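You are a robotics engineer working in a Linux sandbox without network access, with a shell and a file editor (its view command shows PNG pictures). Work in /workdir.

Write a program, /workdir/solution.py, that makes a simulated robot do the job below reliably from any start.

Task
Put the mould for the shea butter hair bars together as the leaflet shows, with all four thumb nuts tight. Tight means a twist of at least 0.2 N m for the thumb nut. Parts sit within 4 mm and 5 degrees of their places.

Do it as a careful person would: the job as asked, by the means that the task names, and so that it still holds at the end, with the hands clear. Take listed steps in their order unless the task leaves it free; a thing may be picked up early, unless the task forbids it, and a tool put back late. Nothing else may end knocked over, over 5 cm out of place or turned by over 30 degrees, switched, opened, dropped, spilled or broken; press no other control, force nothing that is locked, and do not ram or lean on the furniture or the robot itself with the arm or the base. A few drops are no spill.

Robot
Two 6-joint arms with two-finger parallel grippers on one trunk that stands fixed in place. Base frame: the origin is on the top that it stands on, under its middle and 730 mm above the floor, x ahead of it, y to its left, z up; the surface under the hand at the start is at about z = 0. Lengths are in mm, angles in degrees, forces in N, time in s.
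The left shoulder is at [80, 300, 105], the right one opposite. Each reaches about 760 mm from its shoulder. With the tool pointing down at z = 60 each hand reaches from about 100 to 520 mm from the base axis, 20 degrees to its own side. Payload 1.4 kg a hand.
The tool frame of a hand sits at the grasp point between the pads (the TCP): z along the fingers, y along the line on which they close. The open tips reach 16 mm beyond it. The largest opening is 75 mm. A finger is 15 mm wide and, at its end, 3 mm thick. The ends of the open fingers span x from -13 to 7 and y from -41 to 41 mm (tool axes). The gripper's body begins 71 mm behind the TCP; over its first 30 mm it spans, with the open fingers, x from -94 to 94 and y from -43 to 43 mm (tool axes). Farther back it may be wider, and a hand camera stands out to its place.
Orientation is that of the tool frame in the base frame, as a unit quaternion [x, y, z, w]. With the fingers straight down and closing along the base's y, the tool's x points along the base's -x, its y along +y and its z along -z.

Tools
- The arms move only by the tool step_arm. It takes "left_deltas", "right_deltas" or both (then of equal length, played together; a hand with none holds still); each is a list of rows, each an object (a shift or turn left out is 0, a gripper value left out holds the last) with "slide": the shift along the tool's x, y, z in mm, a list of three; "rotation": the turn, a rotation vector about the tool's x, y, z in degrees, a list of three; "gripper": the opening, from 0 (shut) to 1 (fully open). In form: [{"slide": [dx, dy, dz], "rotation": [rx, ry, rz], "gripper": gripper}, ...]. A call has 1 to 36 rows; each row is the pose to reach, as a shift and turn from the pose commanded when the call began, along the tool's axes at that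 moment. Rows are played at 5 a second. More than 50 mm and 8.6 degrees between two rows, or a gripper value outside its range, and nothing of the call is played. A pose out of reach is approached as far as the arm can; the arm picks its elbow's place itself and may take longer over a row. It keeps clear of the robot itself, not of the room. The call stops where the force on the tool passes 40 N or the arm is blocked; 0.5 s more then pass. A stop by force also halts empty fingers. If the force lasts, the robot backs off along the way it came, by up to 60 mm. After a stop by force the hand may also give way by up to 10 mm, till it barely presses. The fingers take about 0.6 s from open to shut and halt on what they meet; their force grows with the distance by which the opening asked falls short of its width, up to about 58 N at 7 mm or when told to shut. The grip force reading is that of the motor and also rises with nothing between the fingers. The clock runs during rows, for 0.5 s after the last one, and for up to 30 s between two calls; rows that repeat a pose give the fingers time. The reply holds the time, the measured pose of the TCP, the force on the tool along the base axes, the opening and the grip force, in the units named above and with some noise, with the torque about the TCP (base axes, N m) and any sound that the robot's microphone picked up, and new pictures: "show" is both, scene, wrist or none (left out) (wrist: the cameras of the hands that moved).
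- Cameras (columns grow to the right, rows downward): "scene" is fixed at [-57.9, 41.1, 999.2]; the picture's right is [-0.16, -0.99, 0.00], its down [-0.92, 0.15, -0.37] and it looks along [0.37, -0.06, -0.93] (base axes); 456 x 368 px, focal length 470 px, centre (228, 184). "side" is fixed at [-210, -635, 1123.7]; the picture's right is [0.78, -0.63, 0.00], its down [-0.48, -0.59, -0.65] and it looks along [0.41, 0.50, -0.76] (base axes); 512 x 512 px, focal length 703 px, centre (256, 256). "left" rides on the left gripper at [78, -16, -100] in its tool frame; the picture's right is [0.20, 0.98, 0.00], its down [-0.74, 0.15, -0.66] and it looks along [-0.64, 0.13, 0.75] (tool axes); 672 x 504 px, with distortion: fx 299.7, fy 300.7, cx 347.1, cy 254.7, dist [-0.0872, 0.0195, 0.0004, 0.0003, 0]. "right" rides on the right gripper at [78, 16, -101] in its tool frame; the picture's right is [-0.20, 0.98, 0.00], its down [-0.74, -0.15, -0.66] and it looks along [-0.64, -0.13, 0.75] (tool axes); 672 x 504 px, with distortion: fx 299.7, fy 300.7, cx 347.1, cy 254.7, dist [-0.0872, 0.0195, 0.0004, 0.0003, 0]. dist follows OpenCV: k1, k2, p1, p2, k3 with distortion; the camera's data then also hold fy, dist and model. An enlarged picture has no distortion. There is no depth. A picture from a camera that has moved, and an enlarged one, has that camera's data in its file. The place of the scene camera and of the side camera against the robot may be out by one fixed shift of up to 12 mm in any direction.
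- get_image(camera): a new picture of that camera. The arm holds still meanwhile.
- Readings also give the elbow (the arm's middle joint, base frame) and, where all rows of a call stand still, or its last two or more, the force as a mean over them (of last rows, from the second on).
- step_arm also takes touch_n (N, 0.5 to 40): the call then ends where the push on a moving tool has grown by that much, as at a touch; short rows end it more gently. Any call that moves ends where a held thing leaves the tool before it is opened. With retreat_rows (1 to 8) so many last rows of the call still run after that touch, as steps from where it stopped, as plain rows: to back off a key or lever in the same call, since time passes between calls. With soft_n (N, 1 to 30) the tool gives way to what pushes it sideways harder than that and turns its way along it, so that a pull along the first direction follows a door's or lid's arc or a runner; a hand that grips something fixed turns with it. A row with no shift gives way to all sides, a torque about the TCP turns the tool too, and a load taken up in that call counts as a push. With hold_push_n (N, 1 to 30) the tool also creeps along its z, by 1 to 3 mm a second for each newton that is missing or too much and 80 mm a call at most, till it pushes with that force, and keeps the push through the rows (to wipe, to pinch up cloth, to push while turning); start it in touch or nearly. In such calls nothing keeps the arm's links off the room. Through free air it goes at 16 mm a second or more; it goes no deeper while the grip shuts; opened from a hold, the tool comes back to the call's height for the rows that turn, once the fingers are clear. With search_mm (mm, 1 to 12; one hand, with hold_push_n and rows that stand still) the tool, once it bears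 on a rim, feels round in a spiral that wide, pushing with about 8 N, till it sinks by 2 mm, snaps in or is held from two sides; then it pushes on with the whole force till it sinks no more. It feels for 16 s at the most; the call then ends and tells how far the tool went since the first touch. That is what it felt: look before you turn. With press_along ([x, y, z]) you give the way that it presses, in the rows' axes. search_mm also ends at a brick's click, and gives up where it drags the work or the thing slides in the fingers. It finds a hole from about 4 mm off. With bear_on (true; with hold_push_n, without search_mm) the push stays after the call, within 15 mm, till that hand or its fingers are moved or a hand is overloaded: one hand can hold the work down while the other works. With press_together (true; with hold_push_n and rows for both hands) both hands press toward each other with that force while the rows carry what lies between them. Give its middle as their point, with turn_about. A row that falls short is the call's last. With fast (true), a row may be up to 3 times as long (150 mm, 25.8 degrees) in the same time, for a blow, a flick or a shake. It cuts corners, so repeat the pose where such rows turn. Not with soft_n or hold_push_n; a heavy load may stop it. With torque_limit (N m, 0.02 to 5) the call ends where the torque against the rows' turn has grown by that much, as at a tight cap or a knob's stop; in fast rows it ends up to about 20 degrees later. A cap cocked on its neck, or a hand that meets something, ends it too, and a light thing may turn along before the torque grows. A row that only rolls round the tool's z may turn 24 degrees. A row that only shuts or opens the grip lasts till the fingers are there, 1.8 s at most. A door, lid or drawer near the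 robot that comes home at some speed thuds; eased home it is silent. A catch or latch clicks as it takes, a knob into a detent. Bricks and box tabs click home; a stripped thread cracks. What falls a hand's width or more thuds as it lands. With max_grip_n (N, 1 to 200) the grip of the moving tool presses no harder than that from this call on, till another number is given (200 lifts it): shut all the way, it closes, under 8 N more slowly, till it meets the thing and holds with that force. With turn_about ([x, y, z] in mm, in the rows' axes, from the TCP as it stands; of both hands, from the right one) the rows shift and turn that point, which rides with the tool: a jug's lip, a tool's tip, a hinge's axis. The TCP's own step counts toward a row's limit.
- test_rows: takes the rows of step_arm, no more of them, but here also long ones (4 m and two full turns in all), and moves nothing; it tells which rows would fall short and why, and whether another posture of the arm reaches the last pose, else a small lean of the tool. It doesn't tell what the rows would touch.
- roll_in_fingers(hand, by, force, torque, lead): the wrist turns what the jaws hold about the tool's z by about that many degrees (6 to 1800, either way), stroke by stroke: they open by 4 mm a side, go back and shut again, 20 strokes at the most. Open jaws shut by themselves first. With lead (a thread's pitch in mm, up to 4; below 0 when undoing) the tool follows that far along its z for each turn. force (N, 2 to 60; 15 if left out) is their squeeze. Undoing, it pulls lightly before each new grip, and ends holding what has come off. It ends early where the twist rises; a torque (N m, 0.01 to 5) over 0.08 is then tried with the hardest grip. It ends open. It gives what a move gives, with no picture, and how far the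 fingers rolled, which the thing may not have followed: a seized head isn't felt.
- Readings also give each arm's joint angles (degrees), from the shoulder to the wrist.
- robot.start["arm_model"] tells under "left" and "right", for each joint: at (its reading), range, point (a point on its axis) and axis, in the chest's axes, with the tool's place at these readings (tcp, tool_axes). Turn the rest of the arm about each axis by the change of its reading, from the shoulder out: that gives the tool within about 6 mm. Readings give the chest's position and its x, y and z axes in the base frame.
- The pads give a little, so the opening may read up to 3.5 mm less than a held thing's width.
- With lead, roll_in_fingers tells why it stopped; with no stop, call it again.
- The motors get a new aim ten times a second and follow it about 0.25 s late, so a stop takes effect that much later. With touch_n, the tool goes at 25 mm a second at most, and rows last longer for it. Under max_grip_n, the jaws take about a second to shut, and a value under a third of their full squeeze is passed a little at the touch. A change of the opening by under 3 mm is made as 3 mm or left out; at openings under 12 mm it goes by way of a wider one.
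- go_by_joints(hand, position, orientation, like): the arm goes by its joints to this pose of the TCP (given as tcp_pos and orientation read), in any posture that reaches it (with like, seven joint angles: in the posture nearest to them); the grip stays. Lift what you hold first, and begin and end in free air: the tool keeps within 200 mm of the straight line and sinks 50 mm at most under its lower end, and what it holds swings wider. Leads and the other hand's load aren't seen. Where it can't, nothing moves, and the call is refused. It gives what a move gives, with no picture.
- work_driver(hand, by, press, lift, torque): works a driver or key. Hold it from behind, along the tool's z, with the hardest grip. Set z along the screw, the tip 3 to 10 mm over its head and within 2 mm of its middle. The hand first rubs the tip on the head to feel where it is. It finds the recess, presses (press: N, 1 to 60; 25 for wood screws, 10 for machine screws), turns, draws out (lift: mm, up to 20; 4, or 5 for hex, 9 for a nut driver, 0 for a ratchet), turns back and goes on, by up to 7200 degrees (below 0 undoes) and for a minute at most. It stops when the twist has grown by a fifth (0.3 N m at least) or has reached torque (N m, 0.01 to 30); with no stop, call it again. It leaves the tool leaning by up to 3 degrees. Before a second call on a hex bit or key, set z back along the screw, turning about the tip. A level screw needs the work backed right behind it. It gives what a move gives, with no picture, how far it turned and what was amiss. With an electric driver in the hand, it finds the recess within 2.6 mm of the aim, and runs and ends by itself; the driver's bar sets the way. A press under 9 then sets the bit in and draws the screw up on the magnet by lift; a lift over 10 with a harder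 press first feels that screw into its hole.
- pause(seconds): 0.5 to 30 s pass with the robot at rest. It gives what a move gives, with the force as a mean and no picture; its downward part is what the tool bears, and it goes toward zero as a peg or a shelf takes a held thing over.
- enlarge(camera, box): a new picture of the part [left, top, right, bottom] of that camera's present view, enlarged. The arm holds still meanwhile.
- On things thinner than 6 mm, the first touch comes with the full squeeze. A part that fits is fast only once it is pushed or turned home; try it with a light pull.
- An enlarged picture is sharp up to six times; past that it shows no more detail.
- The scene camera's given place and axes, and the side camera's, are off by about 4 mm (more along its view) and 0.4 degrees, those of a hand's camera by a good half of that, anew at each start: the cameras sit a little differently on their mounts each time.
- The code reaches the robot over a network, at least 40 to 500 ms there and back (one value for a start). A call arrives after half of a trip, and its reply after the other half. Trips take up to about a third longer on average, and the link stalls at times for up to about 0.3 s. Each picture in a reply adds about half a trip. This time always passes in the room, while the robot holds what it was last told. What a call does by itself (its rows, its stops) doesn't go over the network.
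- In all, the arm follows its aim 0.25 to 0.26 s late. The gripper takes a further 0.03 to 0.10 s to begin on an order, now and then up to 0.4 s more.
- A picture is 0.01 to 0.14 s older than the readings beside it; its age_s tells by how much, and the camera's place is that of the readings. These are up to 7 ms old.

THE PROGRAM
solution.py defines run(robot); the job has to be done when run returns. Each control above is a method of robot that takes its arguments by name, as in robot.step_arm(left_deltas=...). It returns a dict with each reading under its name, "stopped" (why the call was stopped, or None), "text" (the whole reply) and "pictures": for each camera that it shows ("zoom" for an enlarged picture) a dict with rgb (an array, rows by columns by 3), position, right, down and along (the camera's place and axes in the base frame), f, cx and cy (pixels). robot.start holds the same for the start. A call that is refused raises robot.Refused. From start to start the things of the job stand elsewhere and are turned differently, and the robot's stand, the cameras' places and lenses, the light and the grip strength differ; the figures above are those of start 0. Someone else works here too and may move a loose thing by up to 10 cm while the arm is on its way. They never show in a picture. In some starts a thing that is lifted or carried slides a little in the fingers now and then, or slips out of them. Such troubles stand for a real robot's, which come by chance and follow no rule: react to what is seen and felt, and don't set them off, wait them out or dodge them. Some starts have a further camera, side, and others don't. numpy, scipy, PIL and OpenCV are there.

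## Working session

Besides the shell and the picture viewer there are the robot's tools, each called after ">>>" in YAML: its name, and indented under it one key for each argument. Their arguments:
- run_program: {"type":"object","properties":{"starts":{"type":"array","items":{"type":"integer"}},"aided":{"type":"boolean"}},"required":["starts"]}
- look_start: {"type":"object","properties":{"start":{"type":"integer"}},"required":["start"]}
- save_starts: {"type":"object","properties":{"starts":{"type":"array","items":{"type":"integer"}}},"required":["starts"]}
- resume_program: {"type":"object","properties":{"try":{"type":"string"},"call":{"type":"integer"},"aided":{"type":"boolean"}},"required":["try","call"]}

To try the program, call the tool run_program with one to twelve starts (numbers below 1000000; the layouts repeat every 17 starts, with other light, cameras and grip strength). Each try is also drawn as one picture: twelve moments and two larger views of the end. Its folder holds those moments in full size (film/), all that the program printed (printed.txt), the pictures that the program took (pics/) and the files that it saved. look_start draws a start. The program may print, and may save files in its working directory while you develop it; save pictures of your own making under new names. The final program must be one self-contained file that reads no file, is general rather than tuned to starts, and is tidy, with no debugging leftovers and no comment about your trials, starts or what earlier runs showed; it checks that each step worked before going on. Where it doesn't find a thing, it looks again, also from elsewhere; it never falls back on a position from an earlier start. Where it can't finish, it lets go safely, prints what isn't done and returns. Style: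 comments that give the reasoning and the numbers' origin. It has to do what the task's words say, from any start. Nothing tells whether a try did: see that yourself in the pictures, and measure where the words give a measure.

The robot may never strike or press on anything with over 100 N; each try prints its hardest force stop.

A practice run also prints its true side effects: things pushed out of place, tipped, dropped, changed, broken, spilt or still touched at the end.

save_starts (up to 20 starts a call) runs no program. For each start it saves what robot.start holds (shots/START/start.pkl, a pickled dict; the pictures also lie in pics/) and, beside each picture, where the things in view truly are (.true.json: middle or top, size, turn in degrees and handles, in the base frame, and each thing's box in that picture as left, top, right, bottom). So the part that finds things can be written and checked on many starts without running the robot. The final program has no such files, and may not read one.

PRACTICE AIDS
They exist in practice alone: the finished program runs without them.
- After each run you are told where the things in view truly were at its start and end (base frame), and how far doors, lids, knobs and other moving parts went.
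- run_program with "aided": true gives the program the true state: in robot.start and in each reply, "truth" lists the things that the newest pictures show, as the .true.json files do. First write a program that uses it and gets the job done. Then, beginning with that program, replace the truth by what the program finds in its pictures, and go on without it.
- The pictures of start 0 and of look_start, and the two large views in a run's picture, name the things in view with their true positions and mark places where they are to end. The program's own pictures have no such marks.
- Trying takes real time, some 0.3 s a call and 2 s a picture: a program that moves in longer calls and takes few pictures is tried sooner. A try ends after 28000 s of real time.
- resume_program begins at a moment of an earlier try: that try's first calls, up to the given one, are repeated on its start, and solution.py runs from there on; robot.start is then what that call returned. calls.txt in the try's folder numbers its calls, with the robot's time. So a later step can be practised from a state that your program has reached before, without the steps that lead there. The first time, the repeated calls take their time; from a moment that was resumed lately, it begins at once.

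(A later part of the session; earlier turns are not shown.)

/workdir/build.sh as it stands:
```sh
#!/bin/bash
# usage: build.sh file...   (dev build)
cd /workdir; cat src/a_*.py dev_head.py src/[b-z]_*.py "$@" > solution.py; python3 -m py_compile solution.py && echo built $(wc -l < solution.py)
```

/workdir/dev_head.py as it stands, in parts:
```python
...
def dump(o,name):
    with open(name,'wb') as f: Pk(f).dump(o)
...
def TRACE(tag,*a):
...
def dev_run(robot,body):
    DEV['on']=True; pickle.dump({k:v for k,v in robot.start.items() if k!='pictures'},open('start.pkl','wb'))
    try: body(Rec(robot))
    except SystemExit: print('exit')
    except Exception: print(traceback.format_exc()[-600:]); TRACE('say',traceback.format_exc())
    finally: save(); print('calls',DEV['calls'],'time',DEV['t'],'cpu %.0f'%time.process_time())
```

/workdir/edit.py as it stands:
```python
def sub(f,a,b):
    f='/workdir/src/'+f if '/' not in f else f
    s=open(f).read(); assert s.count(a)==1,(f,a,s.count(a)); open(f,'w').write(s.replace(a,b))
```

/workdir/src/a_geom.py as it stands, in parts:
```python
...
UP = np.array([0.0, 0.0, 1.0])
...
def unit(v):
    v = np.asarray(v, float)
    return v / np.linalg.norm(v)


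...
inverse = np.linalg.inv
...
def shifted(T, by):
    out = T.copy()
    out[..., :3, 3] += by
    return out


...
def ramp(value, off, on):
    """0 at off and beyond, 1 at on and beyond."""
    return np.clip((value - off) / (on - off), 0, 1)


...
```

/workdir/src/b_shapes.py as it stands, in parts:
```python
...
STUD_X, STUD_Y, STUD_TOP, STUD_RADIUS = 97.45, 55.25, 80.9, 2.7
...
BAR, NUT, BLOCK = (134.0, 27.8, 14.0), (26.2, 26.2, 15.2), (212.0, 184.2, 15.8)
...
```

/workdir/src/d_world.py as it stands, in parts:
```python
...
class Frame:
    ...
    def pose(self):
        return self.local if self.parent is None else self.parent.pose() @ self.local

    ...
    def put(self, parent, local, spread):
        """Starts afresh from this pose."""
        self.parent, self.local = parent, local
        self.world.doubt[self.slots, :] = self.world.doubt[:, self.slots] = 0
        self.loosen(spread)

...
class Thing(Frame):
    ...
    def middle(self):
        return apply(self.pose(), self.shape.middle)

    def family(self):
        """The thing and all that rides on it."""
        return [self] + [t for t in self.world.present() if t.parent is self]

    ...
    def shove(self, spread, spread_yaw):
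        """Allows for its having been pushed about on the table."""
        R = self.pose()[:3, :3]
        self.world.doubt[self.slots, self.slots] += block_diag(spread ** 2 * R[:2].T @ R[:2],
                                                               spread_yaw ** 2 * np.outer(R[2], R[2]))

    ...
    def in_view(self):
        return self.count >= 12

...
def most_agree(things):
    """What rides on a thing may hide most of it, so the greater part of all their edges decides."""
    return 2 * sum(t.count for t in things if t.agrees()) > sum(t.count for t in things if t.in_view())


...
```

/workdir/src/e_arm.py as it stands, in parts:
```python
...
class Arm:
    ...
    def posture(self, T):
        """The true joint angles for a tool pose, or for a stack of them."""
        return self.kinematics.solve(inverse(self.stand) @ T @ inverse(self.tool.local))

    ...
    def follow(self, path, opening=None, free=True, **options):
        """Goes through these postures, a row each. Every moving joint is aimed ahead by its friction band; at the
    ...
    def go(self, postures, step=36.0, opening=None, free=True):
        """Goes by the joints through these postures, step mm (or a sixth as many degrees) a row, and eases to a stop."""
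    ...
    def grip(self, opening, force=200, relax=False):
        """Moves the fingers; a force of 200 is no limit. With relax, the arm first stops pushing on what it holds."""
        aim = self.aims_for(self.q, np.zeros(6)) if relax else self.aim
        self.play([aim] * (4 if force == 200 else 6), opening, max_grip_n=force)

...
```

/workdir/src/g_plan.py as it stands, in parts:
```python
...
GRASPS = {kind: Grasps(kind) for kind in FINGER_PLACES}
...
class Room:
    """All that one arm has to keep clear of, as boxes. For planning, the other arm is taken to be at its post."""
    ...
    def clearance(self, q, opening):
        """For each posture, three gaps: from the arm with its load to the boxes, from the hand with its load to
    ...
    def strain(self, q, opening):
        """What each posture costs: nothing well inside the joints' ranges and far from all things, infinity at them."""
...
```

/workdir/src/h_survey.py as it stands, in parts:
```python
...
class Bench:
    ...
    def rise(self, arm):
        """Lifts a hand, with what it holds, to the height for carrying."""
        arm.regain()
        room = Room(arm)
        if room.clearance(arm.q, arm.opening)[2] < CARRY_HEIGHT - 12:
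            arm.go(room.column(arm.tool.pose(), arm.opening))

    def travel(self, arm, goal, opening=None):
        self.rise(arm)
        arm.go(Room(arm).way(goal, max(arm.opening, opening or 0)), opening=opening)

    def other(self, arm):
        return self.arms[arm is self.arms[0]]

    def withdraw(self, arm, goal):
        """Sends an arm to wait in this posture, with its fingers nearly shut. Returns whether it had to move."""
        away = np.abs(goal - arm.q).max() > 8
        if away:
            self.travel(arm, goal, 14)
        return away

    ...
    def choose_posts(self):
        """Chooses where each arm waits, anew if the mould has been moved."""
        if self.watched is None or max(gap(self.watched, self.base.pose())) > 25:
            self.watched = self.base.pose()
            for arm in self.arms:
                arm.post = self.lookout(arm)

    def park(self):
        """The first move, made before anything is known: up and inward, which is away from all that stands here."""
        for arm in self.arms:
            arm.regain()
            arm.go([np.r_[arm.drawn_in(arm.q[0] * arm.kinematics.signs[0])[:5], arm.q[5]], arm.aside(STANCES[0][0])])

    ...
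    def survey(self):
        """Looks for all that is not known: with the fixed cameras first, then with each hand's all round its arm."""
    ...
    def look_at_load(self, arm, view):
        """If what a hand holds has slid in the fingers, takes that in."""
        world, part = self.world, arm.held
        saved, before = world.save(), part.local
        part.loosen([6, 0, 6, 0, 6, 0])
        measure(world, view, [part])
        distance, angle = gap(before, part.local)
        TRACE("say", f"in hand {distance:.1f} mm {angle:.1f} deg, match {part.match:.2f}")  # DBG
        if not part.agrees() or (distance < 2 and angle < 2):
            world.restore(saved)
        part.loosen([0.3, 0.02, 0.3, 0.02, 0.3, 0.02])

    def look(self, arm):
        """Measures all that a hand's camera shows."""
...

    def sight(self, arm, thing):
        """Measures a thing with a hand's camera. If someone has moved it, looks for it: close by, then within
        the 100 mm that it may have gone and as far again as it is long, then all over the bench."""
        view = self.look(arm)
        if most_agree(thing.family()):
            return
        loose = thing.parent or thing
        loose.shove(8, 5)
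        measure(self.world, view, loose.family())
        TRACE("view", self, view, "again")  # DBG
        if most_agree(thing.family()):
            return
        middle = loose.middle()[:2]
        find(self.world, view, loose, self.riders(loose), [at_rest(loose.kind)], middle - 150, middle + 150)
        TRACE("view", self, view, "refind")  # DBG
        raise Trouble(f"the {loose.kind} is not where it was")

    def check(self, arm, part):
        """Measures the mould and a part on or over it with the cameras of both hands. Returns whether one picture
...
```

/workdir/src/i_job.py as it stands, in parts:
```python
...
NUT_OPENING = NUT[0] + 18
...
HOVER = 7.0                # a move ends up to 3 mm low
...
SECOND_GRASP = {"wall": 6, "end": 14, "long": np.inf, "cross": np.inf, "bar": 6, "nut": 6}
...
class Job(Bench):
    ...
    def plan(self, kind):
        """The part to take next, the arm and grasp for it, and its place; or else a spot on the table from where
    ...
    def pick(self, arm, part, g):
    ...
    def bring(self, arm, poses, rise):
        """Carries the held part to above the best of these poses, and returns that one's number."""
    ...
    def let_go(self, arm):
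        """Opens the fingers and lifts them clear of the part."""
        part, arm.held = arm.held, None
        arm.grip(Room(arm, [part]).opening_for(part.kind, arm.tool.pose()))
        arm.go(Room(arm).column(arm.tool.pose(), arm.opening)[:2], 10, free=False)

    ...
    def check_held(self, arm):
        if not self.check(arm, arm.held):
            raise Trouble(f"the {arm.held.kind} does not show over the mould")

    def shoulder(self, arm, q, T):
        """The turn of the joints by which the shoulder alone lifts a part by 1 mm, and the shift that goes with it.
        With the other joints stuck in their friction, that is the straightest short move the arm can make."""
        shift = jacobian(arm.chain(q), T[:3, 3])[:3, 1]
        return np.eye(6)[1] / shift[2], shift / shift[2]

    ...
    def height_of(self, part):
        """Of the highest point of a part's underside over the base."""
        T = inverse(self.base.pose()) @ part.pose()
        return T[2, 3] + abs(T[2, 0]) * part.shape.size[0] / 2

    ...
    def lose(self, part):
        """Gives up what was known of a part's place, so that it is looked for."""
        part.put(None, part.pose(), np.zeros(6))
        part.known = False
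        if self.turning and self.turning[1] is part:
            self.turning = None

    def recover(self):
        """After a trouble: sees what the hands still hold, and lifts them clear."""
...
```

```bash
cd /workdir; sed -n 1,270p src/i_job.py
```

```text
# ----------------------------------------------------------------------------------------------
# The job.
# ----------------------------------------------------------------------------------------------
FLOOR = PLATE[2]
RIM = FLOOR + WALL[2]
# The leaflet's steps with the places on the base. The walls' grooves (at their -y) face inward.
STEPS = {
    "wall": [flat_pose(0, side * STUD_Y, FLOOR, 90 - 90 * side) for side in (1, -1)],
    "end": [flat_pose(side * END_X, 0, FLOOR, -90 * side) for side in (1, -1)],
    "long": [flat_pose(0, 0, FLOOR, 0)],
    "cross": [flat_pose(x, 0, FLOOR, 90) for x in (0, -CELL, CELL)],
    "bar": [flat_pose(side * STUD_X, 0, RIM, 90) for side in (1, -1)],
    "nut": [flat_pose(x, y, RIM + BAR[2], 0) for x in (-STUD_X, STUD_X) for y in (-STUD_Y, STUD_Y)]}
# The height at which a part meets what guides it, and the turns that leave it the same.
ENTRY = {"wall": STUD_TOP, "end": RIM, "long": RIM, "cross": RIM, "bar": STUD_TOP, "nut": STUD_TOP}
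GUIDES = {"end": "wall", "long": "end", "cross": "wall"}
TURNS = {"wall": [0], "end": [0], "long": [0, 180], "cross": [0, 180], "bar": [0, 180], "nut": range(0, 360, 20)}
NUT_OPENING = NUT[0] + 18
NUT_GRASP = GRASPS["nut"].poses[GRASPS["nut"].final][0]
HOVER = 7.0                # a move ends up to 3 mm low
# The cost of putting a part down and taking it again. An end wall only just stands by itself, a divider does not.
SECOND_GRASP = {"wall": 6, "end": 14, "long": np.inf, "cross": np.inf, "bar": 6, "nut": 6}
# The studs and grooves take a part that is up to 1.4 mm off. Where it does not go in, these aims are tried in turn.
AIMS = [(0, 0), (0, 0), (0, 1.2), (0, -1.2), (1.4, 0), (-1.4, 0)]


def turned(kind, place):
    """All poses of a part that fill this place."""
    return np.array([place @ flat_pose(0, 0, 0, yaw) for yaw in TURNS[kind]])


class Job(Bench):
    def __init__(self, robot):
        super().__init__(robot)
        self.errand = None     # the place that the part in hand is to go to
        self.turning = None    # the arm and the nut, while that is on its thread but not yet tight
        self.shunned = {}      # extra costs of the grasps, by part and arm

    def free_places(self, kind):
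        taken_places = [part.local[:2, 3] for part in self.riders(self.base) if part.kind == kind]
        return [P for P in STEPS[kind] if all(np.linalg.norm(P[:2, 3] - there) > 15 for there in taken_places)]

    def seat(self, kind, place):
        """Where a part ends. One that goes into grooves is lined up with them, as their walls have play."""
        guides = [part for part in self.riders(self.base) if part.kind == GUIDES.get(kind)]
        if guides:
            notches = np.vstack([apply(inverse(place) @ guide.local, guide.shape.notches) for guide in guides])
            first, last = sorted(notches[np.abs(notches[:, 1]) < 10], key=lambda notch: notch[0])
            middle, way = (first + last) / 2, last - first
            place = place @ flat_pose(middle[0], middle[1], 0, math.degrees(math.atan2(way[1], way[0])))
        return self.base.pose() @ place

    def plan(self, kind):
        """The part to take next, the arm and grasp for it, and its place; or else a spot on the table from where
        it can be taken better. All parts of the kind are weighed together, so that the last one fits too."""
        parts = [part for part in self.parts if part.kind == kind and part.parent is not self.base]
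        places, grasps = self.free_places(kind), GRASPS[kind]
        # Costs by part or place, by arm and by grasp.
        take = np.array([[Room(arm, [part], planning=True).costs(kind, part.pose() @ grasps.poses, grasps.rises) + grasps.costs
                          + self.shunned.get((part, arm), 0) for arm in self.arms] for part in parts])
        put = np.full((len(places),) + take.shape[1:], np.inf)
        for (j, place), (a, arm) in itertools.product(enumerate(places), enumerate(self.arms)):
            seats = self.base.pose() @ turned(kind, place)
            tools = seats[:, None] @ grasps.poses[grasps.final]
            put[j, a, grasps.final] = Room(arm, planning=True).costs(kind, tools, ENTRY[kind] + HOVER - place[2, 3]).min(0)
            if kind == "nut":    # the wrist rolls by 240 degrees at most; shorter strokes make slow work
                stroke = 2 * len(self.strokes(Room(arm, self.base.family(), planning=True), place, NUT_GRASP)[0])
                put[j, a] += ((240 - stroke) / 50) ** 2 if stroke >= 50 else np.inf
        direct = take[:, None] + put
        twice = take[:, None] + (put + grasps.costs).min((1, 2))[:, None, None] + SECOND_GRASP[kind]
        least = np.minimum(direct, twice).min((2, 3)).clip(0, 999)
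        order = min(itertools.permutations(range(len(places))), key=lambda o: least[range(len(o)), o].sum())
        i, j = min(enumerate(order), key=lambda pair: least[pair])
        part, costs, spots = parts[i], np.array([direct[i, j], twice[i, j]]), None
        for margin in (6, 0):
            for way, a, g in np.transpose(np.unravel_index(np.argsort(costs, None), costs.shape))[:np.isfinite(costs).sum()][:60]:
                arm, spot = self.arms[a], None
                if not self.within_reach(arm, part, g, margin):
                    continue
                if way:
                    spots, onward = self.spots(part, put[j]) if spots is None else (spots, onward)
                    there = onward + Room(arm, [part], planning=True).costs(kind, spots @ grasps.poses[g], 20)
                    if not np.isfinite(there).any():
                        continue
                    spot = spots[np.argmin(there)]
                TRACE("say", f"plan {kind} {arm.name} cost {costs[way, a, g]:.1f} spot {way} margin {margin} grasp {grasps.poses[g][:3, 3]} {grasps.poses[g][:3, 2]}")  # DBG
                return part, arm, g, places[j], spot
        raise Trouble(f"no hand can bring the {kind} to its place")

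    def within_reach(self, arm, part, g, margin):
        """Near the arm's own foot, asks the robot whether it would go to this grasp and margin mm further in."""
        grasps, room = GRASPS[part.kind], Room(arm, [part], planning=True)
        T = part.pose() @ grasps.poses[g]
        inward = (*arm.kinematics.base, T[2, 3]) - T[:3, 3]
        if np.linalg.norm(inward) > 220:
            return True
        self.withdraw(self.other(arm), self.other(arm).post)
        opening, near = room.opening_for(part.kind, T), shifted(T, grasps.rises[g] * UP)
        low = arm.posture(np.array([near, T, shifted(T, margin * unit(inward)), shifted(near, margin * unit(inward))]))
        return arm.allowed([*room.column(near, opening)[::-1], *low], opening)

    def spots(self, part, put):
        """Poses for a part on the table, 30 mm from all known things and where the first picture shows it bare,
        and the cost of going on from each, given that of placing it with each arm and grasp."""
        grid = itertools.product(range(130, 460, 30), self.base.middle()[1] + np.arange(-420, 421, 30),
                                 [0] if part.kind == "nut" else range(0, 360, 20))
        poses = np.array([flat_pose(x, y, 0, yaw) for x, y, yaw in grid])
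        poses = poses[self.world.random.permutation(len(poses))[:2000]]
        footprints = apply(poses, np.unique(hull_points(part.shape) * (1, 1, 0), axis=0))
        seen = apply(inverse(self.overview.camera.pose()), footprints)
        edges, shrink = self.overview.maps([], 8)
        busy = look_up((edges.max(0)[None], shrink), 0, self.overview.project(seen)).max(1)
        bare = self.overview.shows(seen, 10).all(1) & (busy < 0.15)
        poses = poses[bare & (Room(self.arms[0], [part], planning=True).distances(footprints).min(1) > 30)][:150]
        grasps, onward = GRASPS[part.kind], np.full(len(poses), np.inf)
        for arm, costs in zip(self.arms, put + grasps.costs):
            for g in np.argsort(costs)[:10]:
                take = Room(arm, [part], loaded=False, planning=True).costs(part.kind, poses @ grasps.poses[g], grasps.rises[g])
                onward = np.minimum(onward, take + costs[g])
        return poses, onward

    def steer(self, arm, point, shift, yaw):
        """Shifts a point that rides with the hand a little, level, and turns it. The wrist's joints do it finest."""
        J = jacobian(arm.links, point)[[0, 1, 5], 3:] * np.c_[[1, 1, 2]]
        arm.nudge(np.r_[0, 0, 0, np.linalg.solve(J.T @ J + 0.02 * np.eye(3), J.T @ (*shift[:2], 2 * yaw))])

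    def descend(self, arm, T, opening):
        """From the height for carrying straight down to a tool pose."""
        above = [q for q in Room(arm).column(T, opening) if arm.tool_at(q)[2, 3] < arm.tool.pose()[2, 3] - 10]
        goal = arm.posture(T)
        if arm.leeway(goal) < 0.5:
            raise Trouble(f"out of the {arm.name} arm's reach")
        arm.go([*above[::-1], goal], 20)

    def pick(self, arm, part, g):
        kind = part.kind
        grasp, rise = GRASPS[kind].poses[g], GRASPS[kind].rises[g] * UP
        opening = Room(arm, [part]).opening_for(kind, part.pose() @ grasp)
        slack = (opening - part.shape.size[1]) / 2
        self.travel(arm, Room(arm).column(shifted(part.pose() @ grasp, rise), opening)[-1], opening)
        self.sight(arm, part)
        for _ in range(4):
            self.descend(arm, shifted(part.pose() @ grasp, rise), opening)
            self.sight(arm, part)
            miss = inverse(shifted(part.pose() @ grasp, rise)) @ arm.tool.pose()
            TRACE("say", f"near {miss[:3, 3]} {turn_of(miss)}")  # DBG
            if abs(miss[1, 3]) < max(slack - 1.5, 2) and np.linalg.norm(miss[:3, 3]) < 6:
                break
        arm.straight(part.pose() @ grasp, 8)
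        for _ in range(3):
            self.sight(arm, part)
            goal, tool = part.pose() @ grasp, arm.tool.pose()
            miss, turn = goal[:3, 3] - tool[:3, 3], turn_of(goal @ inverse(tool))
            TRACE("say", f"at grasp {miss} {turn}")  # DBG
            if miss[2] < -5:
                raise Trouble(f"the fingers did not get down beside the {kind}")
            if abs(miss @ tool[:3, 1]) < 1.3 and np.linalg.norm(miss[:2]) < 2.5 and abs(turn[2]) < 1.5:
                break
            self.steer(arm, tool[:3, 3], miss, turn[2])
        local = inverse(arm.tool.pose()) @ part.pose()
        arm.grip(0)
        if not max(0.8, part.shape.size[1] - 4) < arm.opening < part.shape.size[1] + 2:    # the pads give by up to 3.5
            width = arm.opening
            arm.grip(opening)
            raise Trouble(f"the fingers shut to {width:.1f} mm on the {kind}")
        # The jaws have squared the part and brought it to their middle.
        across = np.array([0, 1.0 if kind == "nut" else np.sign(local[1, 1]), 0])
        upward = unit(local[:3, 2] * (1, 0, 1))
        local[:3, :3], local[1, 3] = np.c_[cross(across, upward), across, upward], 0
        if part.parent:
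            part.parent.shove(1, 0.5)
        part.put(arm.tool, local, [0.7, 0.25, 0.7, 0.25, 0.7, 0.25])
        arm.held = part
        self.draw_out(arm, 16)

    def draw_out(self, arm, least):
        """Lifts a held part straight up by at least so much, and out of the mould's studs and grooves if it is in them."""
        part = arm.held
        inside = (np.abs(apply(inverse(self.base.pose()), part.middle())[:2]) < np.array(PLATE[:2]) / 2).all()
        rise = max(least, inside * (ENTRY[part.kind] + HOVER - self.height_of(part)))
        if rise > 3:
            arm.straight(shifted(arm.tool.pose(), rise * UP), 6, free=False)

    def bring(self, arm, poses, rise):
        """Carries the held part to above the best of these poses, and returns that one's number."""
        self.rise(arm)
        tools = np.array(poses) @ inverse(arm.held.local)
        costs = Room(arm, loaded=False).costs(arm.held.kind, tools, rise).clip(0, 99) - arm.leeway(arm.posture(tools)) / 100
        best = int(np.argmin(costs))
        entry = shifted(poses[best], (rise - HOVER) * UP) @ inverse(arm.held.local)
        self.travel(arm, Room(arm).column(entry, arm.opening)[-1])
        return best

    def let_go(self, arm):
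        """Opens the fingers and lifts them clear of the part."""
        part, arm.held = arm.held, None
        arm.grip(Room(arm, [part]).opening_for(part.kind, arm.tool.pose()))
        arm.go(Room(arm).column(arm.tool.pose(), arm.opening)[:2], 10, free=False)

    def set_down(self, arm, spot):
        part = arm.held
        self.bring(arm, [spot], 20)
        self.look(arm)
        self.descend(arm, shifted(spot, 12 * UP) @ inverse(part.local), arm.opening)
        self.look(arm)
        arm.straight(shifted(spot, -1.5 * UP) @ inverse(part.local), 5, free=False)
        part.lie(flat_pose(*part.pose()[:2, 3], 0, yaw_of(part.pose())), 2, 2)
        self.let_go(arm)
        self.sight(arm, part)

    def check_held(self, arm):
        if not self.check(arm, arm.held):
            raise Trouble(f"the {arm.held.kind} does not show over the mould")

    def shoulder(self, arm, q, T):
        """The turn of the joints by which the shoulder alone lifts a part by 1 mm, and the shift that goes with it.
        With the other joints stuck in their friction, that is the straightest short move the arm can make."""
        shift = jacobian(arm.chain(q), T[:3, 3])[:3, 1]
        return np.eye(6)[1] / shift[2], shift / shift[2]

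    def line_up(self, arm, place, aim):
        """Brings the held part to where the shoulder alone will lower it into its guides."""
        part, half = arm.held, arm.held.shape.size[0] / 2
        for _ in range(7):
            goal = shifted(self.seat(part.kind, place), (ENTRY[part.kind] - place[2, 3]) * UP) @ pose((*aim, 0))
            T, q = part.pose(), arm.posture(goal @ inverse(part.local))
            height = T[2, 3] - goal[2, 3]
            lift, shift = self.shoulder(arm, arm.q, T)
            landing = arm.tool_at(arm.q - height * lift) @ part.local
            miss, turn = goal[:3, 3] - landing[:3, 3], turn_of(goal @ inverse(landing))
            yaw = 0 if part.kind == "nut" else turn[2]
            worst = np.linalg.norm(miss[:2]) + half * abs(math.radians(yaw))
            TRACE("say", f"line up {miss} {turn} height {height:.1f} worst {worst:.2f} leeway {arm.leeway(q):.1f}")  # DBG
            if worst > 5 or not 2.5 < height < 12 or np.linalg.norm(turn[:2]) > 2:
                if arm.leeway(q) < -1:
                    raise Trouble(f"the {part.kind} cannot be held straight over its place")
                arm.go([q + HOVER * self.shoulder(arm, q, goal)[0]], 12)
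            elif worst > 0.9:
                self.steer(arm, T[:3, 3], miss, yaw)
            else:
                return
            self.check_held(arm)

    def height_of(self, part):
        """Of the highest point of a part's underside over the base."""
        T = inverse(self.base.pose()) @ part.pose()
        return T[2, 3] + abs(T[2, 0]) * part.shape.size[0] / 2

    def insert(self, arm, place):
        part, kind = arm.held, arm.held.kind
        options = turned(kind, place)
        if kind == "nut":
            options = self.arc(arm, part, shifted(place, (STUD_TOP - place[2, 3]) * UP), inverse(part.local))[0][:1]
            options[:, 2, 3] = place[2, 3]
        place = options[self.bring(arm, self.base.pose() @ options, ENTRY[kind] - place[2, 3] + HOVER)]
        self.check_held(arm)
        for aim in AIMS:
            self.line_up(arm, place, aim)
            lift = self.shoulder(arm, arm.q, part.pose())[0]
            arm.go([arm.q - (self.height_of(part) - ENTRY[kind] + 8) * lift], 4, free=False)
            self.base.shove(0.3, 0.15)
            self.check_held(arm)
            TRACE("say", f"dipped {self.height_of(part) - ENTRY[kind]:.1f} {(inverse(self.seat(kind, place)) @ part.pose())[:3, 3]}")  # DBG
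            if kind == "nut":
                if self.catch_thread(arm, place):
                    return self.screw(arm, part, firm=False)
            elif self.height_of(part) < ENTRY[kind] - 2.8:    # one that has met the rim is seen within 1 mm of it
                return self.lower(arm, place)
```

```bash
cd /workdir; sed -n 271,520p src/i_job.py; cat r_drop.py
```

```text
            else:
                arm.go([arm.q + HOVER * lift], 5, free=False)
            self.check_held(arm)
        raise Trouble(f"the {kind} does not go in")

    def lower(self, arm, place):
        """Lowers a part that is in its guides to its seat, lets go of it and checks that it sits there."""
        part, kind = arm.held, arm.held.kind
        for press in (1, 3, 6):
            arm.straight(shifted(self.seat(kind, place), -press * UP) @ inverse(part.local), 7, free=False)
            self.base.shove(1, 0.5)
            self.check_held(arm)
            TRACE("say", f"lowered {(inverse(self.seat(kind, place)) @ part.pose())[:3, 3]} {self.height_of(part) - place[2, 3]:.1f}")  # DBG
            if self.height_of(part) < place[2, 3] + 2.5:
                break
        held_at = inverse(self.base.pose()) @ part.pose()
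        seated = inverse(self.base.pose()) @ self.seat(kind, place)
        part.put(self.base, seated, [0.7, 0.6, 2, 0.7, 1, 0.4])
        self.let_go(arm)
        self.base.shove(1, 0.5)
        for local, spread in ((seated, [0.7, 0.6, 2, 0.7, 1, 0.4]), (held_at, [3, 3, 5, 3, 4, 2]), (held_at, [10] * 6)):
            part.put(self.base, local, spread)
            part.known = self.check(arm, part)
            if part.known:
                break
        miss = inverse(place) @ part.local
        TRACE("say", f"placed {miss[:3, 3]} {turn_of(miss)} match {part.match:.2f}")  # DBG
        distance, angle = gap(seated, part.local)
        if not part.known or distance > 3 or angle > 4:
            part.put(None, part.pose(), [2] * 6)
            raise Trouble(f"the {kind} does not sit in its place")
        part.put(self.base, place @ flat_pose(*miss[:2, 3], 0, yaw_of(miss)), [0.4, 0.3, 0.1, 0.3, 0.05, 0.2])

    def strokes(self, room, at, grasp):
        """The longest clockwise turn that a hand with this grasp can give a nut at this pose on the base: the
        nut's poses, 2 degrees apart, and the arm's postures."""
        poses = np.array([at @ flat_pose(0, 0, 0, -yaw) for yaw in range(0, 720, 2)])
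        q = room.arm.posture(self.base.pose() @ poses @ grasp)
        fit = room.arm.leeway(q) > 4
        fit[fit] = room.strain(q[fit], NUT_OPENING) < 12
        run = max(np.split(np.arange(len(fit)), np.flatnonzero(~fit)), key=len)[1:]
        return poses[run], q[run]

    def arc(self, arm, nut, at, grasp):
        """That turn as things stand, and the number of the posture in it that the arm is nearest to."""
        poses, q = self.strokes(Room(arm, [nut, *self.base.family()]), at, grasp)
        if len(q) < 20:
            raise Trouble(f"the {arm.name} hand has no room to turn the nut")
        return poses, q, int(np.argmin(np.abs(q[:, 5] - arm.q[5])))

    def catch_thread(self, arm, place):
        """Turns the held nut while pressing it on the stud, then pulls at it lightly. Returns whether it stays."""
        nut = arm.held
        _, q, here = self.arc(arm, nut, shifted(place, (STUD_TOP - 7 - place[2, 3]) * UP), inverse(nut.local))
        arm.follow([*q[here + 1::3], q[-1]], free=False)
        self.base.shove(1, 0.5)
        self.check_held(arm)
        TRACE("say", f"turned {(inverse(self.base.pose() @ place) @ nut.pose())[:3, 3]} lag {q[-1] - arm.q}")  # DBG
        lift = self.shoulder(arm, arm.q, nut.pose())[0]
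        arm.go([arm.q + HOVER * lift], 5, free=False)
        self.check_held(arm)
        TRACE("say", f"pulled {(inverse(self.base.pose() @ place) @ nut.pose())[:3, 3]}")  # DBG
        height = self.height_of(nut)
        if height > STUD_TOP + 0.5:
            arm.follow(q[::-4] + (7 + HOVER) * lift)
            return False
        arm.held = None
        nut.put(self.base, shifted(place, (height - place[2, 3]) * UP), [0.2, 0.2, 1, 0.3, 0.3, 0])
        return True

    def wind_back(self, arm, nut):
        """Opens the fingers and takes them back round a nut, 3 mm higher so that the tips clear the clamp bar.
        Returns how many degrees the next stroke has."""
        arm.grip(NUT_OPENING, relax=True)
        arm.regain()
        _, q, here = self.arc(arm, nut, nut.local, NUT_GRASP)
        back = q[here::-1] + 3 * self.shoulder(arm, arm.q, nut.pose())[0]
        arm.follow([back[0], *back[3:-5:8], *back[-5::2], q[0], q[0]], fast=True)
        self.base.shove(1, 0.5)
        nut.loosen([0, 0, 0.5, 0, 0, 0])
        if not self.check(arm, nut):
            self.lose(nut)
            raise Trouble("the nut does not show on its stud")
        TRACE("say", f"wound back arc {2 * len(q)} nut {nut.local[2, 3] - RIM - BAR[2]:.1f} hand {(inverse(arm.tool.pose()) @ nut.pose())[:3, 3]} base {self.base.middle()} {yaw_of(self.base.pose()):.1f}")  # DBG
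        return 2 * len(q)

    def spin(self, arm, nut):
        """One quick stroke. The call ends at 0.22 N m, though up to 20 degrees late; a grip of 40 N slips at
        about 0.55 N m and so spares the thread. Returns whether the nut resisted."""
        arm.grip(0, 40)
        _, q, here = self.arc(arm, nut, shifted(nut.local, -0.5 * UP), NUT_GRASP)
        path = np.array([*q[here + 1:here + 4:2], *q[here + 7:-5:6], *q[-5::2]])
        aims = arm.aims_for(path, np.sign(np.diff(path, axis=0, prepend=q[here:here + 1])))
        try:
            for half in np.array_split(aims, 2):    # a row's turn has to be under half a turn to tell its sense
                arm.play(half, fast=True, torque_limit=0.22)
                TRACE("say", f"spin lag {arm.aim - arm.reading} M {arm.reply[arm.name + '_moment']} width {arm.opening}")  # DBG
        except Stopped:
            if arm.opening < NUT[0] - 6:
                raise
            return True
        return arm.reply[arm.name + "_moment"][2] > 0.25

    def tighten(self, arm, nut):
        """Twists with the hardest grip, 2 degrees at a time, and returns whether the nut has taken its torque."""
        arm.grip(0)
        _, q, here = self.arc(arm, nut, nut.local, NUT_GRASP)
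        path, twists = q[here:here + 21] - q[here] + arm.q, []
        for before, goal in zip(path, path[1:]):
            senses = np.sign(goal - before) * (np.abs(goal - before) > 0.1)
            arm.play([arm.aims_for(goal, senses)] * 3)
            twists.append(arm.reply[arm.name + "_moment"][2])
            TRACE("say", f"twist {twists[-1]} lag {arm.aim - arm.reading} F {arm.reply[arm.name + '_contact_force']} M {arm.reply[arm.name + '_moment']} width {arm.opening} {arm.reply[arm.name + '_finger_force']}")  # DBG
            if twists[-1] > 0.55 or np.sum(np.array(twists) > 0.38) >= 5:
                return True
        return False

    def screw(self, arm, nut, firm):
        """Runs a nut that the fingers are at down its stud, stroke by stroke, and tightens it."""
        self.turning, turn = (arm, nut), 0
        while turn < 4300:    # twice the six turns that take a nut from the stud's tip to its seat
            turn += self.wind_back(arm, nut)
            if not firm:
                firm = self.spin(arm, nut)
            elif self.tighten(arm, nut):
                break
            else:
                firm = False
        else:
            raise Trouble("the nut does not get tight")
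        arm.grip(NUT_OPENING, relax=True)
        arm.go(Room(arm).column(arm.tool.pose(), arm.opening)[:2], 10, free=False)
        self.base.shove(1, 0.5)
        nut.loosen([0, 0, 0.5, 0, 0, 0])
        seen = self.check(arm, nut)
        TRACE("say", f"nut done {nut.local[2, 3] - RIM - BAR[2]:.1f}")  # DBG
        if not seen or nut.local[2, 3] > RIM + BAR[2] + 2:
            raise Trouble("the nut is stiff, but not down on the clamp bar")
        self.turning = None

    def go_on_screwing(self, arm, nut):
        """Comes back from above to a nut that is on its thread."""
        above = shifted(self.base.pose() @ self.arc(arm, nut, nut.local, NUT_GRASP)[0][0] @ NUT_GRASP, 20 * UP)
        self.travel(arm, Room(arm).column(above, NUT_OPENING)[-1], NUT_OPENING)
        self.base.shove(3, 2)
        self.check(arm, nut)
        self.descend(arm, shifted(self.base.pose() @ self.arc(arm, nut, nut.local, NUT_GRASP)[0][0] @ NUT_GRASP, 20 * UP), NUT_OPENING)
        self.check(arm, nut)
        self.screw(arm, nut, firm=True)

    def lose(self, part):
        """Gives up what was known of a part's place, so that it is looked for."""
        part.put(None, part.pose(), np.zeros(6))
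        part.known = False
        if self.turning and self.turning[1] is part:
            self.turning = None

    def recover(self):
        """After a trouble: sees what the hands still hold, and lifts them clear."""
        for arm in self.arms:
            arm.regain()
            part = arm.held
            if part:
                self.look(arm)
                if arm.opening < max(0.8, part.shape.size[1] - 4) or not part.agrees():
                    print(f"the {part.kind} has left the {arm.name} hand")
                    TRACE("say", f"DROPPED {part.kind} at {part.middle()}")  # DBG
                    arm.held = None
                    self.lose(part)
                else:
                    self.draw_out(arm, 0)
            self.rise(arm)

    def shun(self, part, arm, g):
        """Makes a grasp that has failed, and those much like it, dearer."""
        poses = GRASPS[part.kind].poses
        alike = np.linalg.norm(turn_of(inverse(poses[g]) @ poses), axis=1) < 15
        self.shunned[part, arm] = self.shunned.get((part, arm), 0) + 3 * alike + 3 * (np.arange(len(poses)) == g)

    def lay_aside(self, arm):
        """Puts what a hand holds on a bare spot of the table."""
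        part = arm.held
        spots, onward = self.spots(part, np.zeros((2, len(GRASPS[part.kind].poses))))
        costs = onward.clip(0, 99) + Room(arm, loaded=False).costs(part.kind, spots @ inverse(part.local), 20)
        if not np.isfinite(costs).any():
            raise Trouble(f"there is no room for the {part.kind} on the table")
        self.set_down(arm, spots[np.argmin(costs)])

    def step(self, kind):
        """Moves one part on: to its place, or to a spot from where it can be taken better."""
        if self.turning:
            return self.go_on_screwing(*self.turning)
        for arm in self.arms:
            if arm.held:    # after a trouble: once more as it is, then with a fresh grasp if it can stand by itself
                place = self.errand
                self.errand = place if np.isinf(SECOND_GRASP[kind]) else None
                return self.lay_aside(arm) if place is None else self.insert(arm, place)
        if self.missing():
            self.survey()
        self.choose_posts()
        part, arm, grasp, place, spot = self.plan(kind)
        self.errand, watcher = place if spot is None else None, self.other(arm)
        self.withdraw(watcher, watcher.post)
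        self.sight(watcher, self.base)
        try:
            self.pick(arm, part, grasp)
            return self.insert(arm, place) if spot is None else self.set_down(arm, spot)
        except Trouble:
            self.shun(part, arm, grasp)
            raise

    def undone(self, kind):
        return len(self.free_places(kind)) + (kind == "nut" and self.turning is not None)

    def assemble(self):
        for kind, places in STEPS.items():
            steps, troubled = 2 * len(places) + 8, False    # two grasps for each part, and eight troubles
            while self.undone(kind):
                TRACE("checkpoint", self, kind)  # DBG
                if not steps:
                    raise Hopeless(f"too many troubles with the {NAMES[kind]}")
                steps -= 1
                try:
                    if troubled:
                        self.recover()
                    troubled = False
                    self.step(kind)
                except Trouble as trouble:
                    print(f"{trouble}; trying again")
                    TRACE("say", f"TROUBLE {trouble}")  # DBG
                    troubled = True

    def finish(self):
        """Puts down what a hand still holds, takes both hands away from the work, and tells how the job stands."""
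        for arm in self.arms:
            try:
                self.recover()
                if arm.held:
                    self.lay_aside(arm)
                self.withdraw(arm, arm.post)
            except Trouble as trouble:
                print(trouble)
                if arm.held:
                    arm.grip(FULLY_OPEN / 2)
                    arm.held = None
        left = [f"{self.undone(kind)} x {NAMES[kind]}" for kind in STEPS if self.undone(kind)]
        print("not done: " + ", ".join(left) if left else "the mould is together and its four nuts are tight")
def vantage(j,point,used,arms):
    tools=shifted(GRASPS["nut"].poses,(*point[:2],0))@pose((50,0,-150)); best=None
    for arm in arms:
        q=arm.posture(tools); eyes=(tools@arm.camera.local)[:,:3,3]; rays=eyes-point; rays/=np.linalg.norm(rays,axis=1)[:,None]
        room=Room(arm,planning=True); costs=room.strain(q,75)+6*ramp(rays[:,2],0.95,0.6)
        for u in used: costs=costs+8*ramp(rays@u,0.8,1)
        ok=np.isfinite(costs); costs[ok]+=np.where(room.clearance(q[ok],75)[2]>96,0,np.inf)
        i=np.argmin(costs)
        if best is None or costs[i]<best[0]: best=costs[i],arm,q[i],rays[i]
    return best
def snap(j,arm,part,point,tag):
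    r=j.robot.get_image(camera=arm.name); ov=j.overview; j.overview=None
    for a in j.arms: a.first_view.smooth=None; a.first_view.rgb=None; a.first_view.kept={}; a.first_view.marks=None
    dump((j,arm,part,point,r['pictures'][arm.name],r.get('truth')),'snap%s.pkl'%tag); j.overview=ov
    cv2.imwrite('snap%s.jpg'%tag,r['pictures'][arm.name]['rgb'][...,::-1])
def run(robot):
    def body(robot):
        j=Job(robot); j.park(); j.survey()
        k=int(abs(robot.start['left_tcp_pos'][0]*10+robot.start['right_tcp_pos'][1]*10))%6
        rack=['end','end','long','cross','cross','cross']
        seq=[('nut',0),('wall',0),('bar',0),('nut',0)]+[(x,1) for x in rack[:k]]+[(rack[k],0),('wall',0)]
        print('k',k); gone=[]
        for n,(kind,away) in enumerate(seq):
          try:
            j.choose_posts(); parts=j.parts; j.parts=[p for p in parts if p not in gone]
            try: part,arm,g,place,spot=j.plan(kind)
            finally: j.parts=parts
            j.withdraw(j.other(arm),j.other(arm).post); j.pick(arm,part,g); j.rise(arm)
            if away:
                spots,onward=j.spots(part,np.zeros((2,len(GRASPS[kind].poses))))
                costs=onward.clip(0,99)+Room(arm,loaded=False).costs(kind,spots@inverse(part.local),20)
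                j.bring(arm,[spots[np.argmin(costs)]],20)
            point=part.middle()*(1,1,0); arm.held=None; j.lose(part); gone.append(part); arm.grip(75)
            snap(j,arm,part,point,'%d%s_0'%(n,kind)); used=[unit(arm.camera.pose()[:3,3]-point)]
            if not away or n==4:
              for v in (1,2)[:1+(kind in rack and not away)]:
                c,_,q,ray=vantage(j,point,used,[arm])
                if np.isfinite(c): j.travel(arm,q); used.append(ray); snap(j,arm,part,point,'%d%s_%d'%(n,kind,v))
          except Trouble as e: print(kind,e); j.recover()
    dev_run(robot,body)
```

```bash
cd /workdir; ls runs | tail -30; ls runs/017_start1; cat mont.py; python3 mont.py v/m.png 4 0.6 runs/017_start1/snap1wall_*.jpg runs/017_start6/snap1wall_*.jpg runs/017_start7/snap0nut_*.jpg runs/017_start4/snap*end*.jpg runs/017_start2/snap0nut_*.jpg
```

```text
015_start1
015_start10
015_start11
015_start12
015_start13
015_start14
015_start15
015_start16
015_start5
015_start6
015_start9
016_start102
016_start104
016_start105
016_start106
016_start109
016_start111
016_start115
016_start116
016_start118
017_start0
017_start1
017_start11
017_start13
017_start2
017_start4
017_start5
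017_start6
017_start7
017_start9
calls.txt
film
film.png
log.pkl
log.txt
o0010.jpg
o0014.jpg
o0016.jpg
o0018.jpg
o0027.jpg
o0029.jpg
o0031.jpg
o0041.jpg
o0043.jpg
o0045.jpg
pics
printed.txt
snap0nut_0.jpg
snap0nut_0.pkl
snap0nut_1.jpg
snap0nut_1.pkl
snap1wall_0.jpg
snap1wall_0.pkl
snap1wall_1.jpg
snap1wall_1.pkl
snap2bar_0.jpg
snap2bar_0.pkl
snap2bar_1.jpg
snap2bar_1.pkl
solution.py
start.pkl
import sys
from PIL import Image
def mont(files,out,cols=3,scale=1.0):
    ims=[Image.open(f).convert('RGB') if isinstance(f,str) else Image.fromarray(f) for f in files]
    ims=[i.resize((int(i.width*scale),int(i.height*scale)),Image.LANCZOS) for i in ims]
    W=max(i.width for i in ims);H=max(i.height for i in ims)
    rows=(len(ims)+cols-1)//cols
    m=Image.new('RGB',(W*cols,H*rows))
    for j,im in enumerate(ims): m.paste(im,((j%cols)*W,(j//cols)*H))
    m.save(out)
if __name__=='__main__':
    mont(sys.argv[4:],sys.argv[1],int(sys.argv[2]),float(sys.argv[3]))
```

View /workdir/v/m.png

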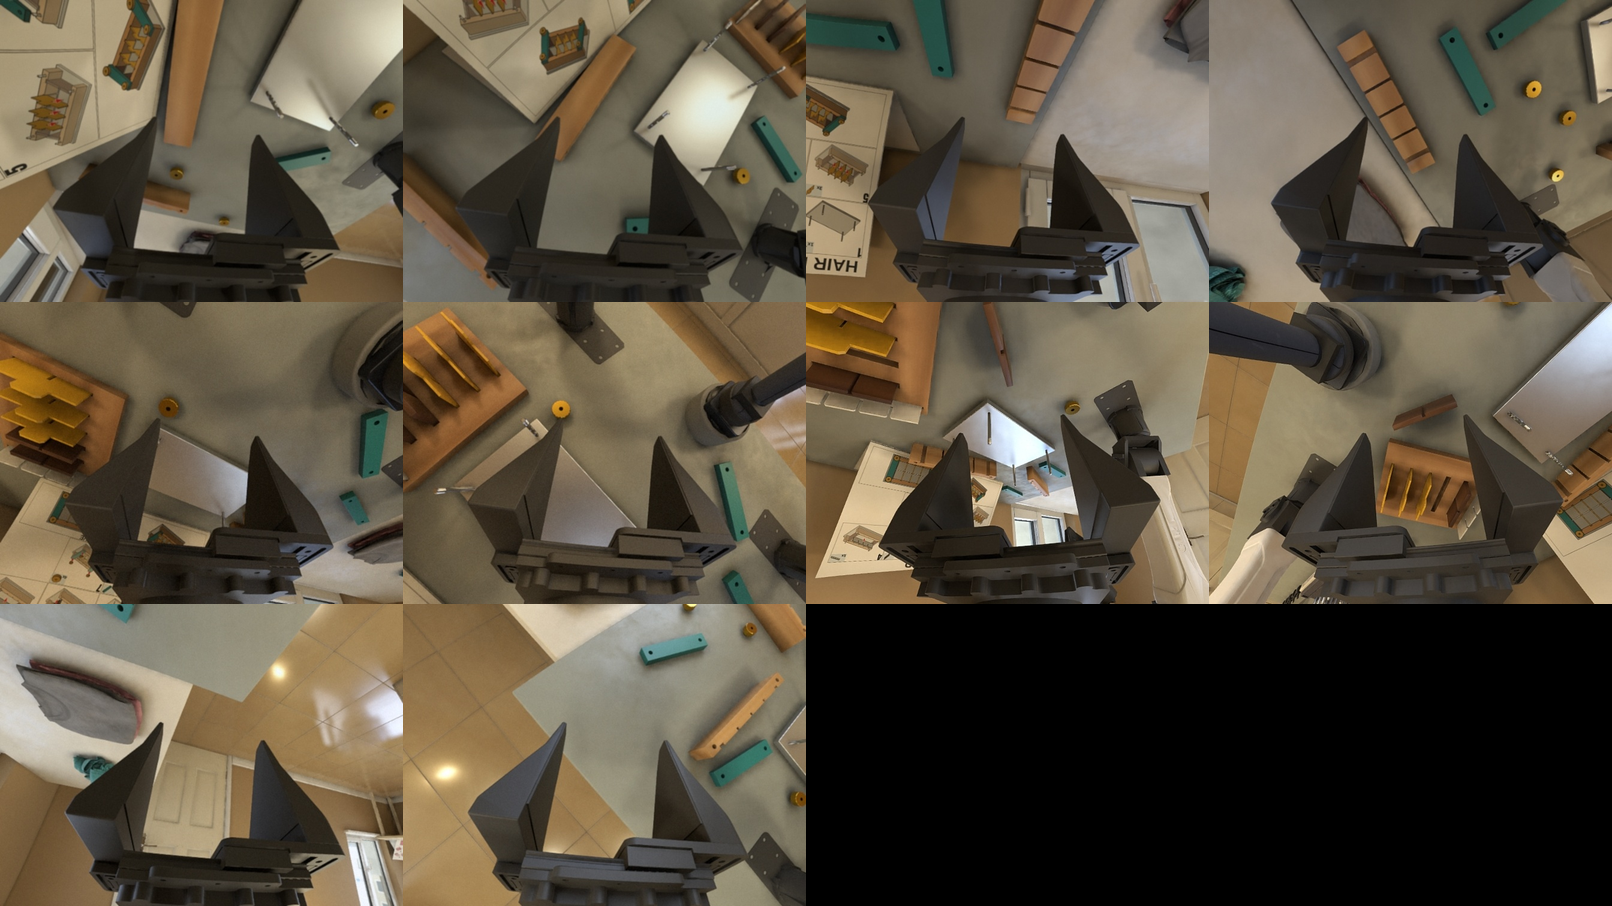

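```bash
cd /workdir; cp -r src old/src_017; cat edit.py; cat > e1.py <<'EOF'
from edit import sub
# (a) pull test as its own step, used by recover too
sub('i_job.py','''        self.base.shove(1, 0.5)
        self.check_held(arm)
        TRACE("say", f"turned {(inverse(self.base.pose() @ place) @ nut.pose())[:3, 3]} lag {q[-1] - arm.q}")  # DBG
        lift = self.shoulder(arm, arm.q, nut.pose())[0]
        arm.go([arm.q + HOVER * lift], 5, free=False)
        self.check_held(arm)
        TRACE("say", f"pulled {(inverse(self.base.pose() @ place) @ nut.pose())[:3, 3]}")  # DBG
        height = self.height_of(nut)
        if height > STUD_TOP + 0.5:
            arm.follow(q[::-4] + (7 + HOVER) * lift)
            return False
        arm.held = None
        nut.put(self.base, shifted(place, (height - place[2, 3]) * UP), [0.2, 0.2, 1, 0.3, 0.3, 0])
        return True
''','''        self.base.shove(1, 0.5)
        self.check(arm, nut)
        TRACE("say", f"turned {(inverse(self.base.pose() @ place) @ nut.pose())[:3, 3]} lag {q[-1] - arm.q}")  # DBG
        if self.stays(arm):
            return True
        arm.follow(q[::-4] + (7 + HOVER) * self.shoulder(arm, arm.q, nut.pose())[0])
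        return False

    def stays(self, arm):
        """Pulls lightly at a held nut that may be on its thread, and returns whether it is."""
        nut = arm.held
        arm.go([arm.q + HOVER * self.shoulder(arm, arm.q, nut.pose())[0]], 5, free=False)
        self.check(arm, nut)
        height = self.height_of(nut)
        TRACE("say", f"pulled {(inverse(self.base.pose() @ self.on_stud) @ nut.pose())[:3, 3]}")  # DBG
        if height < STUD_TOP + 0.5:
            arm.held, self.turning = None, (arm, nut)
            nut.put(self.base, shifted(self.on_stud, (height - self.on_stud[2, 3]) * UP), [0.2, 0.2, 1, 0.3, 0.3, 0])
        self.on_stud = None
        return arm.held is None
''')
sub('i_job.py','''        arm.follow([*q[here + 1::3], q[-1]], free=False)
''','''        self.on_stud = place
        arm.follow([*q[here + 1::3], q[-1]], free=False)
''')
sub('i_job.py','''        self.turning = None    # the arm and the nut, while that is on its thread but not yet tight
''','''        self.on_stud = None    # the place of a held nut that has been turned on its stud, until a pull has tested it
        self.turning = None    # the arm and the nut, while that is on its thread but not yet tight
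''')
sub('i_job.py','''        self.turning, turn = (arm, nut), 0
''','''        turn = 0
''')
sub('i_job.py','''            part = arm.held
            if part:
                self.look(arm)
''','''            if arm.held and self.on_stud is not None and arm.opening > NUT[0] - 4:
                self.stays(arm)
            part = arm.held
            if self.turning and self.turning[0] is arm:
                arm.grip(NUT_OPENING, relax=True)
            elif part:
                self.on_stud = None
                self.look(arm)
''')
# (b)
sub('i_job.py','put[j, a, grasps.final] = Room(arm, planning=True)','put[j, a, grasps.final] = Room(arm, parts, planning=True)')
# (c)
sub('h_survey.py','''    def sight(self, arm, thing):''','''    def sight(self, arm, thing, surely_in_view=True):''')
sub('h_survey.py','''        view = self.look(arm)
        if most_agree(thing.family()):
            return
''','''        view = self.look(arm)
        if most_agree(thing.family()) or not (surely_in_view or thing.in_view()):
            return
''')
sub('i_job.py','''[-1], opening)
        self.sight(arm, part)
''','''[-1], opening)
        self.sight(arm, part, surely_in_view=False)
''')
# (d)
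sub('i_job.py','''        twice = take[:, None] + (put + grasps.costs).min((1, 2))[:, None, None] + SECOND_GRASP[kind]
''','''        again = SECOND_GRASP[kind] * 4.0 ** np.array([self.put_down.count(part) for part in parts])
        twice = (take + again[:, None, None])[:, None] + (put + grasps.costs).min((1, 2))[:, None, None]
''')
sub('i_job.py','''        self.shunned = {} ''','''        self.put_down = []     # the parts that have been put on the table, each time anew
        self.shunned = {} ''')
sub('i_job.py','''        self.let_go(arm)
        self.sight(arm, part)
''','''        self.put_down.append(part)
        self.let_go(arm)
        self.sight(arm, part)
''')
# (f)
sub('i_job.py','inverse(part.local))[0][:1]','inverse(part.local))[0][4:5]')
sub('h_survey.py','''(distance < 2 and angle < 2):''','''(distance < 2 and angle < (5 if part.kind == "nut" else 2)):    # within the noise''')
EOF
python3 e1.py; cat > r_drop2.py <<'EOF'
def vantage(j,point,used,arms):
    tools=shifted(GRASPS["nut"].poses,(*point[:2],0))@pose((50,0,-150)); best=None
    for arm in arms:
        q=arm.posture(tools); eyes=(tools@arm.camera.local)[:,:3,3]; rays=eyes-point; rays/=np.linalg.norm(rays,axis=1)[:,None]
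        room=Room(arm,planning=True); costs=room.strain(q,75)+6*ramp(rays[:,2],0.95,0.6)
        for u in used: costs=costs+8*ramp(rays@u,0.8,1)
        ok=np.isfinite(costs); costs[ok]+=np.where(room.clearance(q[ok],75)[2]>96,0,np.inf)
        i=np.argmin(costs)
        if best is None or costs[i]<best[0]: best=costs[i],arm,q[i],rays[i]
    return best
def snap(j,arm,part,point,tag):
    r=j.robot.get_image(camera=arm.name); ov=j.overview; j.overview=None
    for a in j.arms: a.first_view.smooth=None; a.first_view.rgb=None; a.first_view.kept={}; a.first_view.marks=None
    dump((j,arm,part,point,r['pictures'][arm.name],r.get('truth')),'snap%s.pkl'%tag); j.overview=ov
    cv2.imwrite('snap%s.jpg'%tag,r['pictures'][arm.name]['rgb'][...,::-1])
def run(robot):
    def body(robot):
        j=Job(robot); j.park(); j.survey()
        k=int(abs(robot.start['left_tcp_pos'][0]*10+robot.start['right_tcp_pos'][1]*10))%3
        rack=['end','end','long','cross','cross','cross']
        seq=[(x,i not in (k,3+k)) for i,x in enumerate(rack[:4+k])]
        print('k',k); gone=[]; fp=j.free_places
        for n,(kind,away) in enumerate(seq):
          try:
            j.choose_posts(); parts=j.parts; j.parts=[p for p in parts if p not in gone]
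            j.free_places=lambda kind: fp(kind)[:sum(p.kind==kind for p in j.parts)]
            try: part,arm,g,place,spot=j.plan(kind)
            finally: j.parts=parts; del j.free_places
            j.withdraw(j.other(arm),j.other(arm).post); j.pick(arm,part,g); j.rise(arm)
            if away:
                spots,onward=j.spots(part,np.zeros((2,len(GRASPS[kind].poses))))
                costs=Room(arm,loaded=False).costs(kind,spots@inverse(part.local),20)
                for p in gone: costs=costs+20*ramp(np.linalg.norm(spots[:,:2,3]-p.middle()[:2],axis=1),150,0)
                j.bring(arm,[spots[np.argmin(costs)]],20)
            point=part.middle()*(1,1,0); arm.held=None; j.lose(part); gone.append(part); arm.grip(75)
            snap(j,arm,part,point,'%d%s%s_0'%(n,kind,'' if away else 'R')); used=[unit(arm.camera.pose()[:3,3]-point)]
            for v in (1,2)[:1+(not away)]:
                c,_,q,ray=vantage(j,point,used,[arm])
                if np.isfinite(c): j.travel(arm,q); used.append(ray); snap(j,arm,part,point,'%d%s%s_%d'%(n,kind,'' if away else 'R',v))
          except Trouble as e: print(kind,e); j.recover()
    dev_run(robot,body)
EOF
./build.sh r_drop2.py
```

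```text
def sub(f,a,b):
    f='/workdir/src/'+f if '/' not in f else f
    s=open(f).read(); assert s.count(a)==1,(f,a,s.count(a)); open(f,'w').write(s.replace(a,b))
built 2277
```

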